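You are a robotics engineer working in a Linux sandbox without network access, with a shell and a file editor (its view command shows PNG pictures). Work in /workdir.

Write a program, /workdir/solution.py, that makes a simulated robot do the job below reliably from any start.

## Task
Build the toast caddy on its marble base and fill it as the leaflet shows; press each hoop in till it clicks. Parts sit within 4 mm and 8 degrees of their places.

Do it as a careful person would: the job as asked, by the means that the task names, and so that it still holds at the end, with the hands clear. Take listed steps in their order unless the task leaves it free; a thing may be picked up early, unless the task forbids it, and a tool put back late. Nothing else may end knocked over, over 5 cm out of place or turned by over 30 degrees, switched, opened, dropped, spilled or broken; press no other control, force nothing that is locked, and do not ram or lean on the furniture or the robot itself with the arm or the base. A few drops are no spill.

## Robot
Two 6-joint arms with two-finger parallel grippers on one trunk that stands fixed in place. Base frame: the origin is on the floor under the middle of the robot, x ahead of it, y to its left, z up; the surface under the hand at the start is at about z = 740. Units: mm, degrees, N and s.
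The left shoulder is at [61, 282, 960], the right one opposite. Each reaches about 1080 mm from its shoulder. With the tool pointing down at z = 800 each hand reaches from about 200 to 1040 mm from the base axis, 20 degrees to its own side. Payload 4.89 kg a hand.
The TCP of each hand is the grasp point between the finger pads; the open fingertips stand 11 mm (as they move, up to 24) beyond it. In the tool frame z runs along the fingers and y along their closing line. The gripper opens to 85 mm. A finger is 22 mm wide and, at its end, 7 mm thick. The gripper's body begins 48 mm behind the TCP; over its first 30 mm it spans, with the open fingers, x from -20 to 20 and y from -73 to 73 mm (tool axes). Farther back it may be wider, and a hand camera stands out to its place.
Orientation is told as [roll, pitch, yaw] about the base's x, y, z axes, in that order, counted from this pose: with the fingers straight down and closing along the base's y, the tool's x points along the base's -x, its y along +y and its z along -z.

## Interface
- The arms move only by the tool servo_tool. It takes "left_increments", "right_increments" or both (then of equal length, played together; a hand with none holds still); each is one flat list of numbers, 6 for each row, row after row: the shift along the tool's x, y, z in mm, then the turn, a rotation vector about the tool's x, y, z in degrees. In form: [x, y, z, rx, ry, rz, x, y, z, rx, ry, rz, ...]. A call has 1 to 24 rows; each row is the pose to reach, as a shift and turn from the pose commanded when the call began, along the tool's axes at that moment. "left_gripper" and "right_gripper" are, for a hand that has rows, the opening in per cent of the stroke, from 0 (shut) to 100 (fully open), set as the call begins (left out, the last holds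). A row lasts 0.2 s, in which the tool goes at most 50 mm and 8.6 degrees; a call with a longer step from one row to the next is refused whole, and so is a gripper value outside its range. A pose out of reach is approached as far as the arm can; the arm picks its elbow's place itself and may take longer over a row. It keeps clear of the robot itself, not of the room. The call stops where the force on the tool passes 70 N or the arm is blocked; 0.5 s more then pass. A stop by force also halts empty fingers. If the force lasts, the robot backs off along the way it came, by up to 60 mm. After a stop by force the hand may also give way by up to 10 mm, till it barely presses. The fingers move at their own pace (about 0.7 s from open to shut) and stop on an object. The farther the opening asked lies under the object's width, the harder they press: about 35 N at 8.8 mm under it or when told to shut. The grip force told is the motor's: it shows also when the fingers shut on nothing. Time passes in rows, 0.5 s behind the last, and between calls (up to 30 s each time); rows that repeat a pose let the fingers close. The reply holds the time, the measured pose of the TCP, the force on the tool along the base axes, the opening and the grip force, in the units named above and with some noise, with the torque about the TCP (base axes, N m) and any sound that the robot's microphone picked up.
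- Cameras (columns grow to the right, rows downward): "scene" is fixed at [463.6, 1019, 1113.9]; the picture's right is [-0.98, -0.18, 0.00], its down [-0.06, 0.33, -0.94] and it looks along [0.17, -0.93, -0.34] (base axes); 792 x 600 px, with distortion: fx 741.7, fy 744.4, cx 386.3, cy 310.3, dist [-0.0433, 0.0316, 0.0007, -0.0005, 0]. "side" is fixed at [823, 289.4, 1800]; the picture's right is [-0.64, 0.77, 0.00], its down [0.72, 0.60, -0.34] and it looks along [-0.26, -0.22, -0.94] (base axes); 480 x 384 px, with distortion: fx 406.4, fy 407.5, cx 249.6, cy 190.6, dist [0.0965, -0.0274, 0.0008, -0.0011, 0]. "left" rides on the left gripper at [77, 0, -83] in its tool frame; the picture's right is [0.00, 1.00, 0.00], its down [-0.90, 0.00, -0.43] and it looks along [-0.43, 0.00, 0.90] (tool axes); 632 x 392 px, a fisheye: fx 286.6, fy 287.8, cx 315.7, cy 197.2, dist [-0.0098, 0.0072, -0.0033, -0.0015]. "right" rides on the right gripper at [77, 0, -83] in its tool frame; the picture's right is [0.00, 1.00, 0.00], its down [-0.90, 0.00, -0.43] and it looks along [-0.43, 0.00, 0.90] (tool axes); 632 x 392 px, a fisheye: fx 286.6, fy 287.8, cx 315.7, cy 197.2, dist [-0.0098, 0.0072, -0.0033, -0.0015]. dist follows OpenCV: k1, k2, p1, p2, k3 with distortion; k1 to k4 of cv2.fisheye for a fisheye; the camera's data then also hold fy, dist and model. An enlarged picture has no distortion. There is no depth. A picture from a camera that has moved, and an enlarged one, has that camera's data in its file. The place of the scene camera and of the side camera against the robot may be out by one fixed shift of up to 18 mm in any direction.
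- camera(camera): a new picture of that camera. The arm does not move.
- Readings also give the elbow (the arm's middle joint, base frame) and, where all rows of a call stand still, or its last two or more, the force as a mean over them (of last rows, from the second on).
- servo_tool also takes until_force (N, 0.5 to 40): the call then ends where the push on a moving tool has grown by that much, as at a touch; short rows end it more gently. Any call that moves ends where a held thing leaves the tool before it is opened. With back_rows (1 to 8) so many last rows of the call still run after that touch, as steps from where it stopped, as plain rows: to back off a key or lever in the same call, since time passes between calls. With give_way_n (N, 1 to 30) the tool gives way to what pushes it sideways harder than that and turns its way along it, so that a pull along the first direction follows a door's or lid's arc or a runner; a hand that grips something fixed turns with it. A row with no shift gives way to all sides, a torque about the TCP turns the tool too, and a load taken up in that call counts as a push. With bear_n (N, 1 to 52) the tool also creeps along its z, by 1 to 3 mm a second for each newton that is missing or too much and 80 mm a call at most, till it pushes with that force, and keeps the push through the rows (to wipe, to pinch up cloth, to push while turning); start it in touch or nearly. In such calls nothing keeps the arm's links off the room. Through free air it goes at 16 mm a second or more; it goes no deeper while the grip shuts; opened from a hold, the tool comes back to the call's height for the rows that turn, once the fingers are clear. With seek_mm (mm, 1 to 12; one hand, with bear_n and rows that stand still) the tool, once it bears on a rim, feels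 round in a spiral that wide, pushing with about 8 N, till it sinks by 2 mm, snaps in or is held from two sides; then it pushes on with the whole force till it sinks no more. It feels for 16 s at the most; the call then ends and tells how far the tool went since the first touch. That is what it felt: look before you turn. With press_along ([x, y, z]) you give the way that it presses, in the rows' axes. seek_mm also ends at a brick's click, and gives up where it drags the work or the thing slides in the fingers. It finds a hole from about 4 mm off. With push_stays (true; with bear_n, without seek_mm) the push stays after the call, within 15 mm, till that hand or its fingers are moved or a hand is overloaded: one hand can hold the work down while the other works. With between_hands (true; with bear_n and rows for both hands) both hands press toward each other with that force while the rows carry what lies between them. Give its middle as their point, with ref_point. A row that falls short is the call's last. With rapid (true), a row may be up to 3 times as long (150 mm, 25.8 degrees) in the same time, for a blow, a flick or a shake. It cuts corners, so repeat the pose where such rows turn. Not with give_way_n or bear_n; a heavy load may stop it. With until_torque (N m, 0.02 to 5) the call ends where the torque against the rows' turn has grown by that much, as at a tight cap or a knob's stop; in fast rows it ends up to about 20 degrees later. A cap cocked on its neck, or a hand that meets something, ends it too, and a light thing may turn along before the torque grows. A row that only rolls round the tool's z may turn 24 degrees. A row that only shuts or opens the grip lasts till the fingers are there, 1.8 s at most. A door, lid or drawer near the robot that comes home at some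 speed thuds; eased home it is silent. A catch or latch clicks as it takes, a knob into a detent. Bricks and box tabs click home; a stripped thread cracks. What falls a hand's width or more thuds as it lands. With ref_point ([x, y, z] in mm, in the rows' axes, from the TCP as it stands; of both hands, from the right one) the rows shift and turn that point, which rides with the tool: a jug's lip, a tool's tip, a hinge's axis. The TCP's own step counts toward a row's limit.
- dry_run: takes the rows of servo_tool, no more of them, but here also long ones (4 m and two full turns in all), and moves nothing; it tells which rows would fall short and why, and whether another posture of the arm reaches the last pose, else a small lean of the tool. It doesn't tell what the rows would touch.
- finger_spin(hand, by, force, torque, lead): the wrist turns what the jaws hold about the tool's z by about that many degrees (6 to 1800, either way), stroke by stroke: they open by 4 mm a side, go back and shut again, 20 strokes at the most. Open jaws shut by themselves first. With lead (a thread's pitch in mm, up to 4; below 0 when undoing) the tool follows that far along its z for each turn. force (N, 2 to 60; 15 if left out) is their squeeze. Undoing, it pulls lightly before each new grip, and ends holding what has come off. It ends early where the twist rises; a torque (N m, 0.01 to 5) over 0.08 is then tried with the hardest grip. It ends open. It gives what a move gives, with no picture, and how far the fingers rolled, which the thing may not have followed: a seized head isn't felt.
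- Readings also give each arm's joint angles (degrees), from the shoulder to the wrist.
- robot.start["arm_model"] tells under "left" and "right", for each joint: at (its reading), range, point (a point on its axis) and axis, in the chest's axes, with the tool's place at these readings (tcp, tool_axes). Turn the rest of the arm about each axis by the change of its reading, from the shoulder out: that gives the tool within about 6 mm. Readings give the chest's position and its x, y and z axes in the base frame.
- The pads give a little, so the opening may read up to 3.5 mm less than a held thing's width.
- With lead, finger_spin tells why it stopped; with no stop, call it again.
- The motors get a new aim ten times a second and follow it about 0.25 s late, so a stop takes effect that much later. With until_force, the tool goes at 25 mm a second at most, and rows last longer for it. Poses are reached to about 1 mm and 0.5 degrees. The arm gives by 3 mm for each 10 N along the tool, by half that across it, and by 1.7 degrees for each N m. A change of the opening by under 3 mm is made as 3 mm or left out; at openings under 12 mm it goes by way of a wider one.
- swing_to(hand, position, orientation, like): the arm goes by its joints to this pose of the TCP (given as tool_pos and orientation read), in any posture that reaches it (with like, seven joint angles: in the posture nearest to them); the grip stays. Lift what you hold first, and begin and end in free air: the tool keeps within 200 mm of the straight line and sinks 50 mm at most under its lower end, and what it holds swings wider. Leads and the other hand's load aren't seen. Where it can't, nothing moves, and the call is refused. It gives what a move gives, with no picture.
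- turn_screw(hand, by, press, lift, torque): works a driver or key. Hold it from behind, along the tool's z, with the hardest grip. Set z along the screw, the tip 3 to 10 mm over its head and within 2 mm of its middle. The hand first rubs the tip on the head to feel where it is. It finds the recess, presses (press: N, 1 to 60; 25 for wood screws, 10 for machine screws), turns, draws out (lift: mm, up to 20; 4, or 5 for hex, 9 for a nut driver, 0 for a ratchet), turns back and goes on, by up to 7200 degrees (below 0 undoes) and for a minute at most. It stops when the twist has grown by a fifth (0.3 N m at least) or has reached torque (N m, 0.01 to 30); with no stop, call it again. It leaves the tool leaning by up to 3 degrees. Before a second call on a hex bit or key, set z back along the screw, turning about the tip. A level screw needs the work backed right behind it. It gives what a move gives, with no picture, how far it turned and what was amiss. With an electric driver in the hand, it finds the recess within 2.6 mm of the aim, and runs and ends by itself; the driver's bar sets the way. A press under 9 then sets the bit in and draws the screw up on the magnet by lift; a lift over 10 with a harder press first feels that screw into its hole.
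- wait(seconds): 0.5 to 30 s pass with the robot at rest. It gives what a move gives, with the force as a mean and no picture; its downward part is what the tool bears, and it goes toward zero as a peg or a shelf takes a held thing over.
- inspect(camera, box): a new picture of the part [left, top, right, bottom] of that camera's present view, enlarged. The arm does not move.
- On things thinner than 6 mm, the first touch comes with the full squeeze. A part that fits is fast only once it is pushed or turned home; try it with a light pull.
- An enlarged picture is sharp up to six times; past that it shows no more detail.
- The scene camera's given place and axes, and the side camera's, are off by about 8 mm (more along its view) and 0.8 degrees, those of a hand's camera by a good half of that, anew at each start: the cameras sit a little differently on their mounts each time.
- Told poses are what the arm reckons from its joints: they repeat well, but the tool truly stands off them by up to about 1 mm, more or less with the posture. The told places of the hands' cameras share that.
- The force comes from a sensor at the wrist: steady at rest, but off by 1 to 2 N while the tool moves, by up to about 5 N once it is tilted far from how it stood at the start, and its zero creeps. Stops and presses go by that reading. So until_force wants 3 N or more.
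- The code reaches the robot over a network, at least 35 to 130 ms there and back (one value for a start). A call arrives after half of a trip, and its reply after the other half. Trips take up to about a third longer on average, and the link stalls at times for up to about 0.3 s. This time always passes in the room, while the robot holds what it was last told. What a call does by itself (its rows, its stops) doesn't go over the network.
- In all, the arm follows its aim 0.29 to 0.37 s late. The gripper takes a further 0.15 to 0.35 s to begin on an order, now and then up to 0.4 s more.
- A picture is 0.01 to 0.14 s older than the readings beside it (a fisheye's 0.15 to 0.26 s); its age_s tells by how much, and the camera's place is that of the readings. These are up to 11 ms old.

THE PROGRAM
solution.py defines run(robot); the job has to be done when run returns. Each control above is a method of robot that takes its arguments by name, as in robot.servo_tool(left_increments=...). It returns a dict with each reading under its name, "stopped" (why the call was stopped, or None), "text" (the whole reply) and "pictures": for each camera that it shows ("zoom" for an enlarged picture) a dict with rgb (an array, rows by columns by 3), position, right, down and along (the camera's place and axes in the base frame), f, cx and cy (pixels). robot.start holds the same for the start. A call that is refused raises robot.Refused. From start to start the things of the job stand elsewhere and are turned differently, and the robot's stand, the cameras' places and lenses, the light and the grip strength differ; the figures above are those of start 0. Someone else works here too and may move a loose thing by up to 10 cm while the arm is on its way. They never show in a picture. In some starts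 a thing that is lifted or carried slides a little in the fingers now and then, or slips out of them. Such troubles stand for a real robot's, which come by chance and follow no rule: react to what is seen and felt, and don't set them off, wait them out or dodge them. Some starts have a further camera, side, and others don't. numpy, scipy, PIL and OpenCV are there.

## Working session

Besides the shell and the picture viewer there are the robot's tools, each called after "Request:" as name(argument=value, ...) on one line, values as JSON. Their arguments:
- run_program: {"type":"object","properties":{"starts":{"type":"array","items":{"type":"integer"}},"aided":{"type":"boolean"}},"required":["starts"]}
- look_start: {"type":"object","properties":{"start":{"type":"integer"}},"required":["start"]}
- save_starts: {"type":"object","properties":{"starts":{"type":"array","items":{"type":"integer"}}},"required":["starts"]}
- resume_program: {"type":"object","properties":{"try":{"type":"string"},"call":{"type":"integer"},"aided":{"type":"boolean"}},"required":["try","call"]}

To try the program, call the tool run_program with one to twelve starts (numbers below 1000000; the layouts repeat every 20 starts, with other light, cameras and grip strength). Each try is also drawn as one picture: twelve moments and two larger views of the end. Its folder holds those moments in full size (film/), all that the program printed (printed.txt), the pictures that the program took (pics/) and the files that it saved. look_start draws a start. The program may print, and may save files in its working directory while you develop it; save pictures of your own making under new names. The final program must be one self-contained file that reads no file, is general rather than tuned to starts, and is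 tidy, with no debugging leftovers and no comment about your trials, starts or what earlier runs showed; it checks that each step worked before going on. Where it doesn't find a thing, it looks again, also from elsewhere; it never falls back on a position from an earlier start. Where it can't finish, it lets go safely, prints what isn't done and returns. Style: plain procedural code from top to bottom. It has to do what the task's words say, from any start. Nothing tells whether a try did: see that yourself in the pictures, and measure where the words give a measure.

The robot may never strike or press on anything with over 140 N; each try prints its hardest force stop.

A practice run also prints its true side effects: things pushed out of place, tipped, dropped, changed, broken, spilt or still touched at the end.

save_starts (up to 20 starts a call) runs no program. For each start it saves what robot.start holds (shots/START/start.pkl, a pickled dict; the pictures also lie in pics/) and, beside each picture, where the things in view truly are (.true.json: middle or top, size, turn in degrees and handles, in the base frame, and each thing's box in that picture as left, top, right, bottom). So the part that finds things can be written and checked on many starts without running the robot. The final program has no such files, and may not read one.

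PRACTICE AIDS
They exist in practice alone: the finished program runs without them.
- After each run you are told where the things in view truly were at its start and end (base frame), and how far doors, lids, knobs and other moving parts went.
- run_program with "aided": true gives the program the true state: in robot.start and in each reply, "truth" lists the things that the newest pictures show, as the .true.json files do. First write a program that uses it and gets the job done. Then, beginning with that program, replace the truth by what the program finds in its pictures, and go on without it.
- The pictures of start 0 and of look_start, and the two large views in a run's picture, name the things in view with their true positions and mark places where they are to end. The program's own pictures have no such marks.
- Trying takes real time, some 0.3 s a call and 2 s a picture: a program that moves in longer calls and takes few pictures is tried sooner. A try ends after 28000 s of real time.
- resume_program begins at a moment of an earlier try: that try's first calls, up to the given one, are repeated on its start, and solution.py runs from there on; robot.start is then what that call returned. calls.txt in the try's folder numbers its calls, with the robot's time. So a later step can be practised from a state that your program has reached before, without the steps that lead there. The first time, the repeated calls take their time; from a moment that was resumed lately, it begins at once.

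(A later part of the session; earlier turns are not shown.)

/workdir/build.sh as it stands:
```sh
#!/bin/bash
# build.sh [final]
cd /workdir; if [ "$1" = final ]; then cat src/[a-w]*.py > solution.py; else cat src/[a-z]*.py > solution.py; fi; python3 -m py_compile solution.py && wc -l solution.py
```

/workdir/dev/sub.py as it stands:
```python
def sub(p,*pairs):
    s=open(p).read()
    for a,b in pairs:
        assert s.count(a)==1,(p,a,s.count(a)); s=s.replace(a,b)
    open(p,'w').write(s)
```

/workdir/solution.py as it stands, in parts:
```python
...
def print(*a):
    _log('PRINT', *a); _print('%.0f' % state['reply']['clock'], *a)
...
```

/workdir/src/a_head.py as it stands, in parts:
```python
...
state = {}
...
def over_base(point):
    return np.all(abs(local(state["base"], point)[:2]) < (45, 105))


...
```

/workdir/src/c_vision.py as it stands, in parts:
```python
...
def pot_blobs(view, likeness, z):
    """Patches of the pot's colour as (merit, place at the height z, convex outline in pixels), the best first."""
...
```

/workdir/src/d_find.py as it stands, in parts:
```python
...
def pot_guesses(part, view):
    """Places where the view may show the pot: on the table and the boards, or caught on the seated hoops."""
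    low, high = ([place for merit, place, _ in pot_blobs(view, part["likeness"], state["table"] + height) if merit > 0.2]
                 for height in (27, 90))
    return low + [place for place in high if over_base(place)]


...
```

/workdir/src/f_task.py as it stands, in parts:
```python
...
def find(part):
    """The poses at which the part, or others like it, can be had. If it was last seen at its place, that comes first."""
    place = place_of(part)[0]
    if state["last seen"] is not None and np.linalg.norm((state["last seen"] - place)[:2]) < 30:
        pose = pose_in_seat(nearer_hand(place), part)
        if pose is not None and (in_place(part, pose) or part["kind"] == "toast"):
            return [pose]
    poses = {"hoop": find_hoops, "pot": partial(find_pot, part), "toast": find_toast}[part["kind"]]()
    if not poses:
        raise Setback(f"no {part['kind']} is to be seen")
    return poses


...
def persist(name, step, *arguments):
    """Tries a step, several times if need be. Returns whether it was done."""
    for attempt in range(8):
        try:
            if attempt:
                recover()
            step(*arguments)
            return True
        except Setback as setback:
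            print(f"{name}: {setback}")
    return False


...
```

View /workdir/runs/030_start110/film.png

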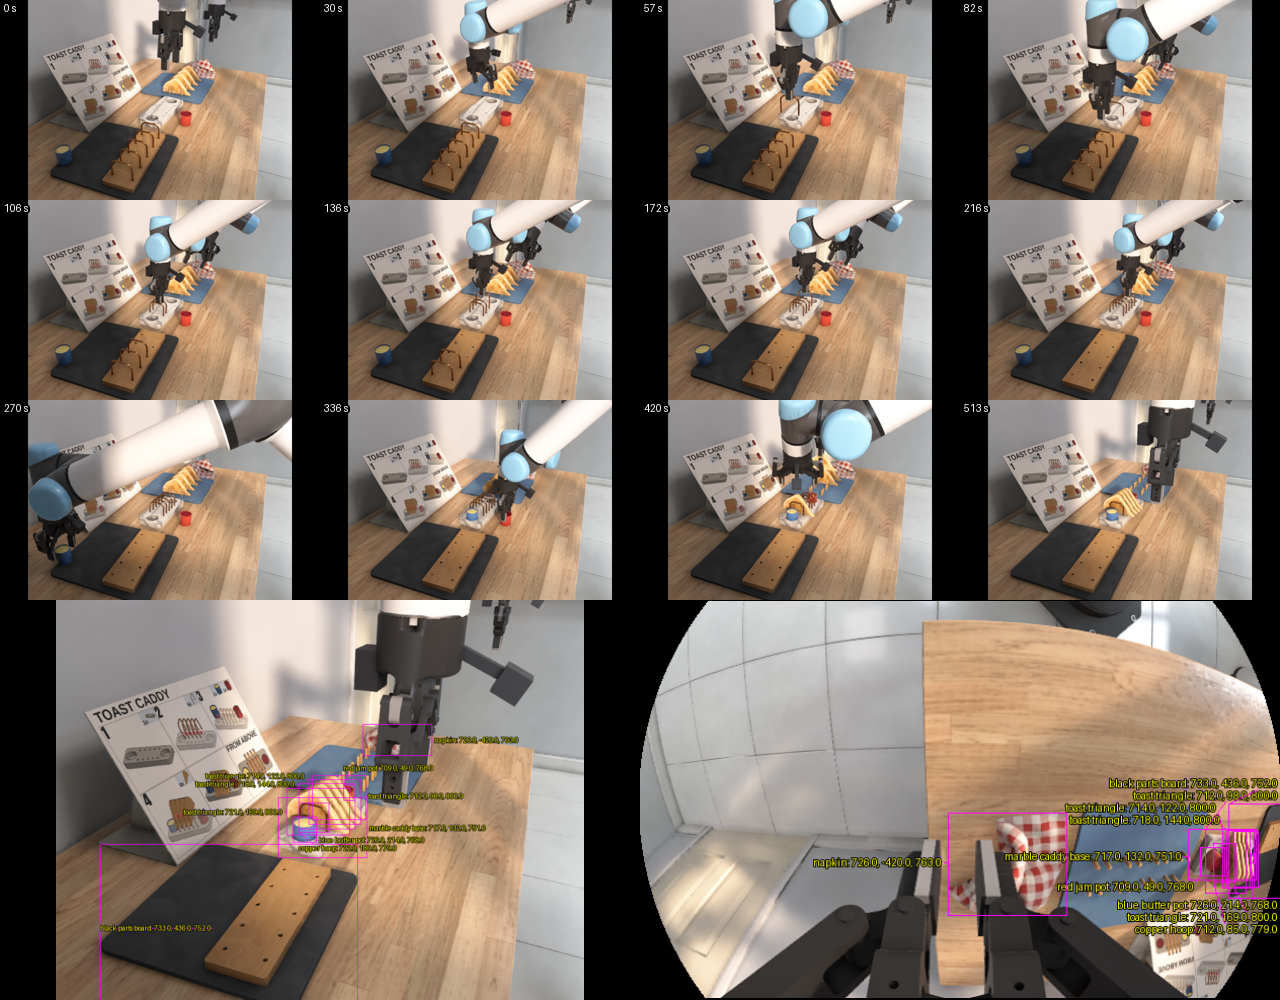

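```bash
cd /workdir && for d in runs/0*; do f=$d/printed.txt; [ -f $f ] && grep -H "slipped\|not where\|not go in\|not sit\|come free\|not seen" $f | head -2 | sed 's/runs\///; s/\/printed.txt//' | cut -c1-110; done | awk -F'[_:]' '{print}' | tail -90
```

```text
008_start3:368 jam pot: the pot does not go in
008_start3:384 jam pot: the pot does not go in
010_start1:182 hoop 5: the hoop slipped out of the fingers
010_start4:148 hoop 4: the hoop slipped out of the fingers
010_start4:198 hoop 5: the hoop slipped out of the fingers
012_start4:574 slice 3: the toast slipped out of the fingers
012_start4:592 slice 3: the toast slipped out of the fingers
015_start1:50 hoop 1: the hoop slipped out of the fingers
015_start1:153 hoop 3: the hoop does not go in
015_start13:260 butter pot: the pot is not where it was
015_start15:154 hoop 3: the hoop does not go in
015_start9:314 jam pot: the pot does not go in
017_start1:245 4 the pot slipped out of the fingers
017_start10:135 the hoop slipped out of the fingers
017_start2:65 hoop 1: the hoop does not go in
017_start5:53 hoop 1: the hoop slipped out of the fingers
017_start5:157 the hoop slipped out of the fingers
017_start6:61 0 the pot is not where it was
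017_start6:96 1 the pot slipped out of the fingers
019_start1:90 hoop 2: the hoop slipped out of the fingers
020_start1:56 hoop 1: the hoop slipped out of the fingers
020_start1:115 hoop 1: the hoop slipped out of the fingers
020_start3:58 hoop 1: the hoop slipped out of the fingers
020_start3:195 hoop 2: the hoop slipped out of the fingers
020_start6:59 hoop 1: the hoop slipped out of the fingers
020_start6:278 hoop 2: the hoop slipped out of the fingers
021_start13:66 hoop 1: the hoop slipped out of the fingers
021_start13:107 hoop 2: the hoop slipped out of the fingers
021_start2:62 hoop 1: the hoop slipped out of the fingers
021_start2:158 hoop 1: the hoop does not come free
021_start7:64 hoop 1: the hoop slipped out of the fingers
021_start7:107 hoop 2: the hoop slipped out of the fingers
021_start8:62 hoop 1: the hoop slipped out of the fingers
021_start8:100 hoop 2: the hoop slipped out of the fingers
022_start10:63 hoop 1: the hoop slipped out of the fingers
022_start10:105 hoop 2: the hoop slipped out of the fingers
022_start2:62 hoop 1: the hoop slipped out of the fingers
022_start2:106 hoop 2: the hoop slipped out of the fingers
022_start4:63 hoop 1: the hoop slipped out of the fingers
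022_start4:103 hoop 2: the hoop slipped out of the fingers
022_start8:62 hoop 1: the hoop slipped out of the fingers
022_start8:98 hoop 2: the hoop slipped out of the fingers
023_start0:219 jam pot: the pot slipped out of the fingers
023_start10:86 butter pot: the pot slipped out of the fingers
023_start10:154 jam pot: the pot slipped out of the fingers
023_start13:101 butter pot: the pot slipped out of the fingers
023_start7:62 butter pot: the pot is not where it was
023_start7:92 butter pot: the pot slipped out of the fingers
023_start9:168 jam pot: the pot slipped out of the fingers
024_start1:190 jam pot: the pot slipped out of the fingers
024_start13:101 butter pot: the pot slipped out of the fingers
024_start13:171 jam pot: the pot slipped out of the fingers
024_start17:149 jam pot: the pot slipped out of the fingers
024_start4:98 butter pot: the pot slipped out of the fingers
025_start12:226 jam pot: the pot is not where it was
025_start7:66 butter pot: the pot slipped out of the fingers
026_start17:252 jam pot: the pot slipped out of the fingers
028_start106:294 butter pot: the pot is not where it was
029_start111:71 hoop 1: the hoop does not go in
029_start111:171 hoop 1: the hoop slipped out of the fingers
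029_start116:315 jam pot: the pot is not where it was
030_start111:203 hoop 5: the hoop slipped out of the fingers
```

```bash
cd /workdir && python3 dev/margins.py 028 029 | grep "^02" | sed 's/np.float64//g' | cut -c1-170; cat dev/mkdrop.sh dev/y_drop.py
```

```text
028_start100 snaps 5 thuds 0 maxF 12 slides []  END real 585 s cpu 11 s
028_start101 snaps 5 thuds 0 maxF 13 slides []  END real 563 s cpu 12 s
028_start102 snaps 5 thuds 0 maxF 13 slides [('hoop', (5.4), (5.0)), ('pot', (5.5), (0.2))]  END real 548 s cpu 11 s
028_start103 snaps 5 thuds 0 maxF 12 slides []  END real 559 s cpu 12 s
028_start104 snaps 5 thuds 0 maxF 13 slides []  END real 585 s cpu 11 s
028_start105 snaps 5 thuds 0 maxF 15 slides [('pot', (5.8), (0.5))]  END real 546 s cpu 12 s
028_start106 snaps 5 thuds 0 maxF 16 slides []  END real 618 s cpu 13 s
028_start107 snaps 5 thuds 0 maxF 16 slides []  END real 563 s cpu 12 s
028_start108 snaps 5 thuds 0 maxF 13 slides []  END real 528 s cpu 12 s
028_start109 snaps 5 thuds 0 maxF 13 slides []  END real 574 s cpu 12 s
029_start110 snaps 0 thuds 0 maxF 2 slides [] 25 END real 67 s cpu 2 s
029_start111 snaps 1 thuds 1 maxF 12 slides []  END real 442 s cpu 29 s
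029_start112 snaps 5 thuds 0 maxF 16 slides []  END real 520 s cpu 10 s
029_start113 snaps 5 thuds 0 maxF 13 slides []  END real 543 s cpu 11 s
029_start114 snaps 5 thuds 0 maxF 15 slides []  END real 699 s cpu 33 s
029_start115 snaps 5 thuds 0 maxF 12 slides [('hoop', (4.1), (4.1))]  END real 548 s cpu 11 s
029_start116 snaps 5 thuds 0 maxF 13 slides []  END real 569 s cpu 11 s
029_start117 snaps 5 thuds 0 maxF 11 slides []  END real 532 s cpu 10 s
029_start118 snaps 5 thuds 0 maxF 13 slides [('hoop', (6.0), (5.9))]  END real 539 s cpu 11 s
029_start119 snaps 5 thuds 0 maxF 13 slides []  END real 539 s cpu 11 s
#!/bin/bash
# mkdrop.sh seed hooprate potrate "when" "slice"
cd /workdir; (echo "_SEED=$1; _RATE=dict(hoop=$2,pot=$3,toast=0); _WHEN=$4; _PARTS=slice($5)"; cat dev/y_drop.py) > src/y_drop.py; ./build.sh
# DEBUG: artificial drops. _MODE: which kinds, how often
_rnd = None
_servo0 = servo
_D['armed'] = None
_close0 = close_on
def close_on(hand, part, pose):
    global _rnd
    _close0(hand, part, pose)
    if _rnd is None: _rnd = np.random.default_rng(int(abs(state['lens']['left']['f'] * 1000)) + _SEED)
    n = _D.setdefault('drops', {}).get(part['name'], 0)
    _D['armed'] = None
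    if _rnd.random() < _RATE[part['kind']] * (0.25 if n else 1) and n < 2:
        _D['armed'] = int(_rnd.choice(_WHEN)); _D['drops'][part['name']] = n + 1
def servo(hand, rows, opening=None, **options):
    if _D['armed'] is not None and hand in state['held'] and len(state['held']) == 1:
        if _D['armed'] == 0:
            _D['armed'] = None; opening = state['held'][hand][0]['width'] + 8; options.pop('until_force', None)
            rows = list(rows)[:int(_rnd.integers(3, 8))]
            _log('DROPPING'); _servo0(hand, rows, opening, **options)
            _servo0(hand, [np.zeros(6)] * 2, 0)
            state["last seen"] = held_pose(hand)[0]; del state['held'][hand]; raise Setback('dropped')
        _D['armed'] -= 1
    return _servo0(hand, rows, opening, **options)
_parts0 = make_parts
def make_parts(): return _parts0()[_PARTS]
_run3 = run
def run(robot):
    global _rnd
    _rnd = None; _D['armed'] = None; _D['drops'] = {}
    _run3(robot)
```

```bash
cd /workdir && n=$(grep -n "toast slipped" runs/012_start4/log.txt | head -1 | cut -d: -f1); sed -n "$((n-8)),$((n+1))p" runs/012_start4/log.txt | cut -c1-250; ./build.sh final; awk 'length>120{print FILENAME": "FNR": "length}' src/[a-w]*.py; python3 -m pyflakes solution.py 2>&1 | head; python3 - <<'EOF'
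import re
s=open('/workdir/solution.py').read()
for n in re.findall(r'^def (\w+)',s,re.M)+re.findall(r'^([A-Z_]+) =',s,re.M):
    if len(re.findall(r'\b'+n+r'\b',s))<2: print('unused',n)
EOF
sed -n 345,356p src/c_vision.py
```

```text
 564.4 #188   servo right 16 {'until_force': 5.0} [665.5, -268.3, 835.2] [0.7, -0.1, -3.4] F [1.0, -0.4, 0.3] w 36.4 0.1   
 564.4 #189 FIT34 pick toast_outline [35] sup 0.93 [658.1, -268.1, 749.7] [0.1, -0.3, -3.6] delta [-1.1, -0.5, -0.0] [-0.5, -0.1, -0.0] ERR [-3.1, -0.1, -0.3] true yaw -3.0 tilt 0
 565.8 #190   servo right 1 {'right_gripper': 13.8} [665.4, -268.4, 835.2] [0.7, -0.1, -3.5] F [1.2, -0.7, 0.4] w 11.6 0.1   
 566.7 #191   servo right 1 {'right_gripper': 13.1} [665.4, -268.4, 835.2] [0.7, -0.1, -3.4] F [1.0, -0.3, 0.4] w 11.6 0.0   
 568.3 #192   servo right 1 {'right_gripper': 12.4} [665.4, -268.3, 835.2] [0.7, -0.1, -3.4] F [1.2, -0.4, 0.6] w 10.8 1.1   
 569.2 #193   servo right 1 {'right_gripper': 11.6} [665.4, -268.4, 835.2] [0.7, -0.1, -3.5] F [1.0, -0.3, 0.5] w 10.8 0.7   
 571.1 #194   servo right 1 {'right_gripper': 10.9} [665.4, -268.4, 835.4] [0.7, -0.1, -3.4] F [0.9, -0.8, 0.4] w 8.0 10.8   
 573.6 #195   servo right 9 {'until_force': 12} [665.5, -268.4, 866.9] [0.7, -0.1, -3.5] F [0.5, -0.9, -0.3] w 8.0 10.2   
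 573.6 #195 PRINT slice 3: the toast slipped out of the fingers
 573.6 #195 > recover []
1737 solution.py
src/d_find.py: 283: 121
src/f_task.py: 111: 121
python3.13: No module named pyflakes
        score *= 1 - 0.004 * np.sum((changes / np.maximum(spread, 1e-3)) ** 2, axis=1)
        kept = changes[np.argsort(-score)[:15]]
    return kept[0]


def fit(outline, pose, views, spread, pivot=(0, 0, 0)):
    """Fits an outline to the views, starting from a pose that is off by about the spread
    (mm along and degrees about the part's axes, through the pivot).
    Returns the pose and the share of the outline that lies on edges."""
    spread, pivot = np.array(spread, float), np.array(pivot, float)
    frame, drift, support = shifted(pose, pivot), np.zeros(6), 0.0
    for reach in (2.5 * max(spread[:3].max(), 0.7 * spread[3:].max()) + 2, 2.0, 1.2, 1.0):
```

```bash
cd /workdir && for r in 010_start1 010_start4 015_start1 017_start1 017_start6 019_start1 030_start111; do echo == $r; grep -n -B3 "slipped" runs/$r/log.txt | grep -v FIT | cut -c1-215 | head -9; done
```

```text
== 010_start1
170- 180.2 #115   servo left 9 {'until_force': 12} [622.4, 395.8, 858.1] [-0.1, -0.2, 2.1] F [0.4, -0.3, -1.2] w 4.7 31.1  
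171- 180.2 #115 > put_in ['left', 'hoop 5']
172- 181.5 #116   servo left 5 {} [622.3, 395.8, 923.2] [-0.1, -0.3, 2.1] F [-0.3, -0.2, -1.3] w 0.0 26.0 ng left the tool; the commanded pose is now the measured one 
173: 181.5 #116 PRINT hoop 5: the hoop slipped out of the fingers
== 010_start4
133- 146.3 #91   servo left 1 {'left_gripper': 0.0} [633.5, 334.2, 825.4] [-0.5, 0.1, 0.3] F [0.4, 0.0, -0.2] w 4.8 23.3  
134- 148.3 #92   servo left 9 {'until_force': 12} [632.8, 334.3, 857.1] [-0.5, 0.0, 0.3] F [-0.1, 0.1, -0.5] w 0.0 20.8 ng left the tool; the commanded pose is now the measured one 
135: 148.3 #92 PRINT hoop 4: the hoop slipped out of the fingers
--
187- 195.5 #123   servo left 1 {'left_gripper': 0.0} [634.0, 384.3, 825.5] [0.1, -0.1, 0.3] F [-1.2, -0.2, 2.0] w 4.8 23.8  
188- 197.9 #124   servo left 9 {'until_force': 12} [634.2, 384.0, 857.3] [0.1, -0.1, 0.3] F [0.1, -0.1, -0.7] w 0.0 20.8 ng left the tool; the commanded pose is now the measured one 
189: 197.9 #124 PRINT hoop 5: the hoop slipped out of the fingers
== 015_start1
35-  48.7 #26   servo left 1 {'left_gripper': 0.0} [628.9, 196.6, 825.5] [-1.0, -0.1, 1.5] F [-0.4, 0.2, 0.7] w 4.7 31.7   
36-  50.5 #27   servo left 9 {'until_force': 12} [628.7, 196.9, 852.0] [-1.0, -0.1, 1.5] F [0.3, 0.1, -0.4] w 0.0 26.8 stopped in row 7 (left hand): the held thing left the tool; the commanded pose is now the measur
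37:  50.5 #27 PRINT hoop 1: the hoop slipped out of the fingers
--
175- 189.9 #122 > put_in ['left', 'hoop 4']
176- 191.6 #123   servo left 5 {} [624.3, 344.6, 923.9] [0.0, -0.1, 2.2] F [-0.4, -0.2, -0.7] w 4.7 31.8   
177- 193.5 #124   servo left 12 {} [643.5, 99.8, 923.2] [0.4, 0.0, 2.2] F [-0.1, 0.3, 0.3] w 0.0 28.1 stopped in row 7 (left hand): the held thing left the tool; the commanded pose is now the measured one  
178: 193.5 #124 PRINT hoop 4: the hoop slipped out of the fingers
== 017_start1
127- 240.9 #116   servo left 9 {'until_force': 12} [776.1, 312.4, 828.9] [-0.1, 0.0, 0.0] F [0.0, 0.1, -1.6] w 43.3 34.9   
128- 242.8 #117   servo left 6 {} [775.6, 312.1, 905.5] [-0.1, -0.2, 0.0] F [-0.1, 0.1, -1.8] w 43.3 34.4   
129- 244.8 #118   servo left 11 {} [687.7, 73.0, 937.6] [0.4, -0.3, 0.1] F [-0.3, 0.4, -0.2] w 6.2 1.6 stopped in row 8 (left hand): the held thing left the tool; the commanded pose is now the measured one thud 
130: 244.8 #118 PRINT 4 the pot slipped out of the fingers
== 017_start6
56-  91.2 #46   servo left 1 {'left_gripper': 0.0} [674.9, 340.6, 797.7] [0.0, -0.6, 0.2] F [-0.1, 0.0, 0.3] w 43.7 30.0   
57-  93.8 #47   servo left 9 {'until_force': 12} [674.2, 340.3, 829.7] [0.0, -0.5, 0.2] F [-0.1, 0.2, -1.2] w 43.7 29.0   
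58-  95.6 #48   servo left 6 {} [674.6, 340.1, 906.4] [0.0, -0.6, 0.2] F [0.2, 0.1, -0.1] w 32.8 0.1 stopped in row 6 (left hand): the held thing left the tool; the commanded pose is now the measured one  
59:  95.6 #48 PRINT 1 the pot slipped out of the fingers
--
98- 168.7 #84   servo left 1 {'left_gripper': 0.0} [675.8, 336.3, 797.8] [0.2, -0.7, -0.1] F [-0.1, 0.0, 1.5] w 43.7 29.5   
99- 171.0 #85   servo left 9 {'until_force': 12} [675.8, 336.4, 830.0] [0.2, -0.8, -0.1] F [-0.1, 0.0, -0.2] w 32.8 0.0 stopped in row 9 (left hand): the held thing left the tool; the commanded pose is now the measu
100: 171.0 #85 PRINT 3 the pot slipped out of the fingers
== 019_start1
78-  86.6 #53 > put_in ['left', 'hoop 2']
79-  88.3 #54   servo left 5 {} [626.5, 245.5, 923.6] [-0.5, -0.2, 1.5] F [0.2, -0.5, -0.5] w 4.7 31.7   
80-  90.0 #55   servo left 9 {} [645.8, 72.7, 923.6] [0.1, -0.1, 2.0] F [-0.5, -0.3, -0.2] w 0.0 28.6 stopped in row 6 (left hand): the held thing left the tool; the commanded pose is now the measured one  
81:  90.0 #55 PRINT hoop 2: the hoop slipped out of the fingers
== 030_start111
190- 201.2 #130   servo left 1 {'left_gripper': 0.0} [624.1, 458.6, 825.9] [0.1, 0.1, -1.0] F [0.5, 0.0, -0.5] w 4.9 25.8   
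191- 203.4 #131   servo left 9 {'until_force': 10} [624.3, 458.7, 857.7] [0.1, 0.1, -1.0] F [-0.2, -0.6, -0.2] w 0.0 23.3 stopped in row 9 (left hand): the held thing left the tool; the commanded pose is now the mea
192: 203.4 #131 PRINT hoop 5: the hoop slipped out of the fingers
```

```bash
cd /workdir && cat > /tmp/ed.py <<'EOF'
exec(open('dev/sub.py').read())
sub('src/d_find.py',
('''    low, high = ([place for merit, place, _ in pot_blobs(view, part["likeness"], state["table"] + height) if merit > 0.2]
                 for height in (27, 90))
    return low + [place for place in high if over_base(place)]
''','''    low, high = (pot_blobs(view, part["likeness"], state["table"] + height) for height in (27, 90))
    return [place for merit, place, _ in low + [blob for blob in high if over_base(blob[1])] if merit > 0.2]
'''))
sub('src/f_task.py',
('''"""The poses at which the part, or others like it, can be had. If it was last seen at its place, that comes first."""''',
 '''"""The poses at which the part, or others like it, can be had. If last seen at its place, it is sought there."""'''),
('''    """Tries a step, several times if need be. Returns whether it was done."""''',
 '''    """Tries a step, several times if need be. Returns whether it was done.
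    A picture that nothing can be computed from counts as a setback too."""'''),
('except Setback as setback:','except (Setback, ValueError) as setback:'))
EOF
python3 /tmp/ed.py && ./build.sh && awk 'length>120{print FILENAME": "FNR": "length}' src/[a-w]*.py
```

```text
1804 solution.py
```

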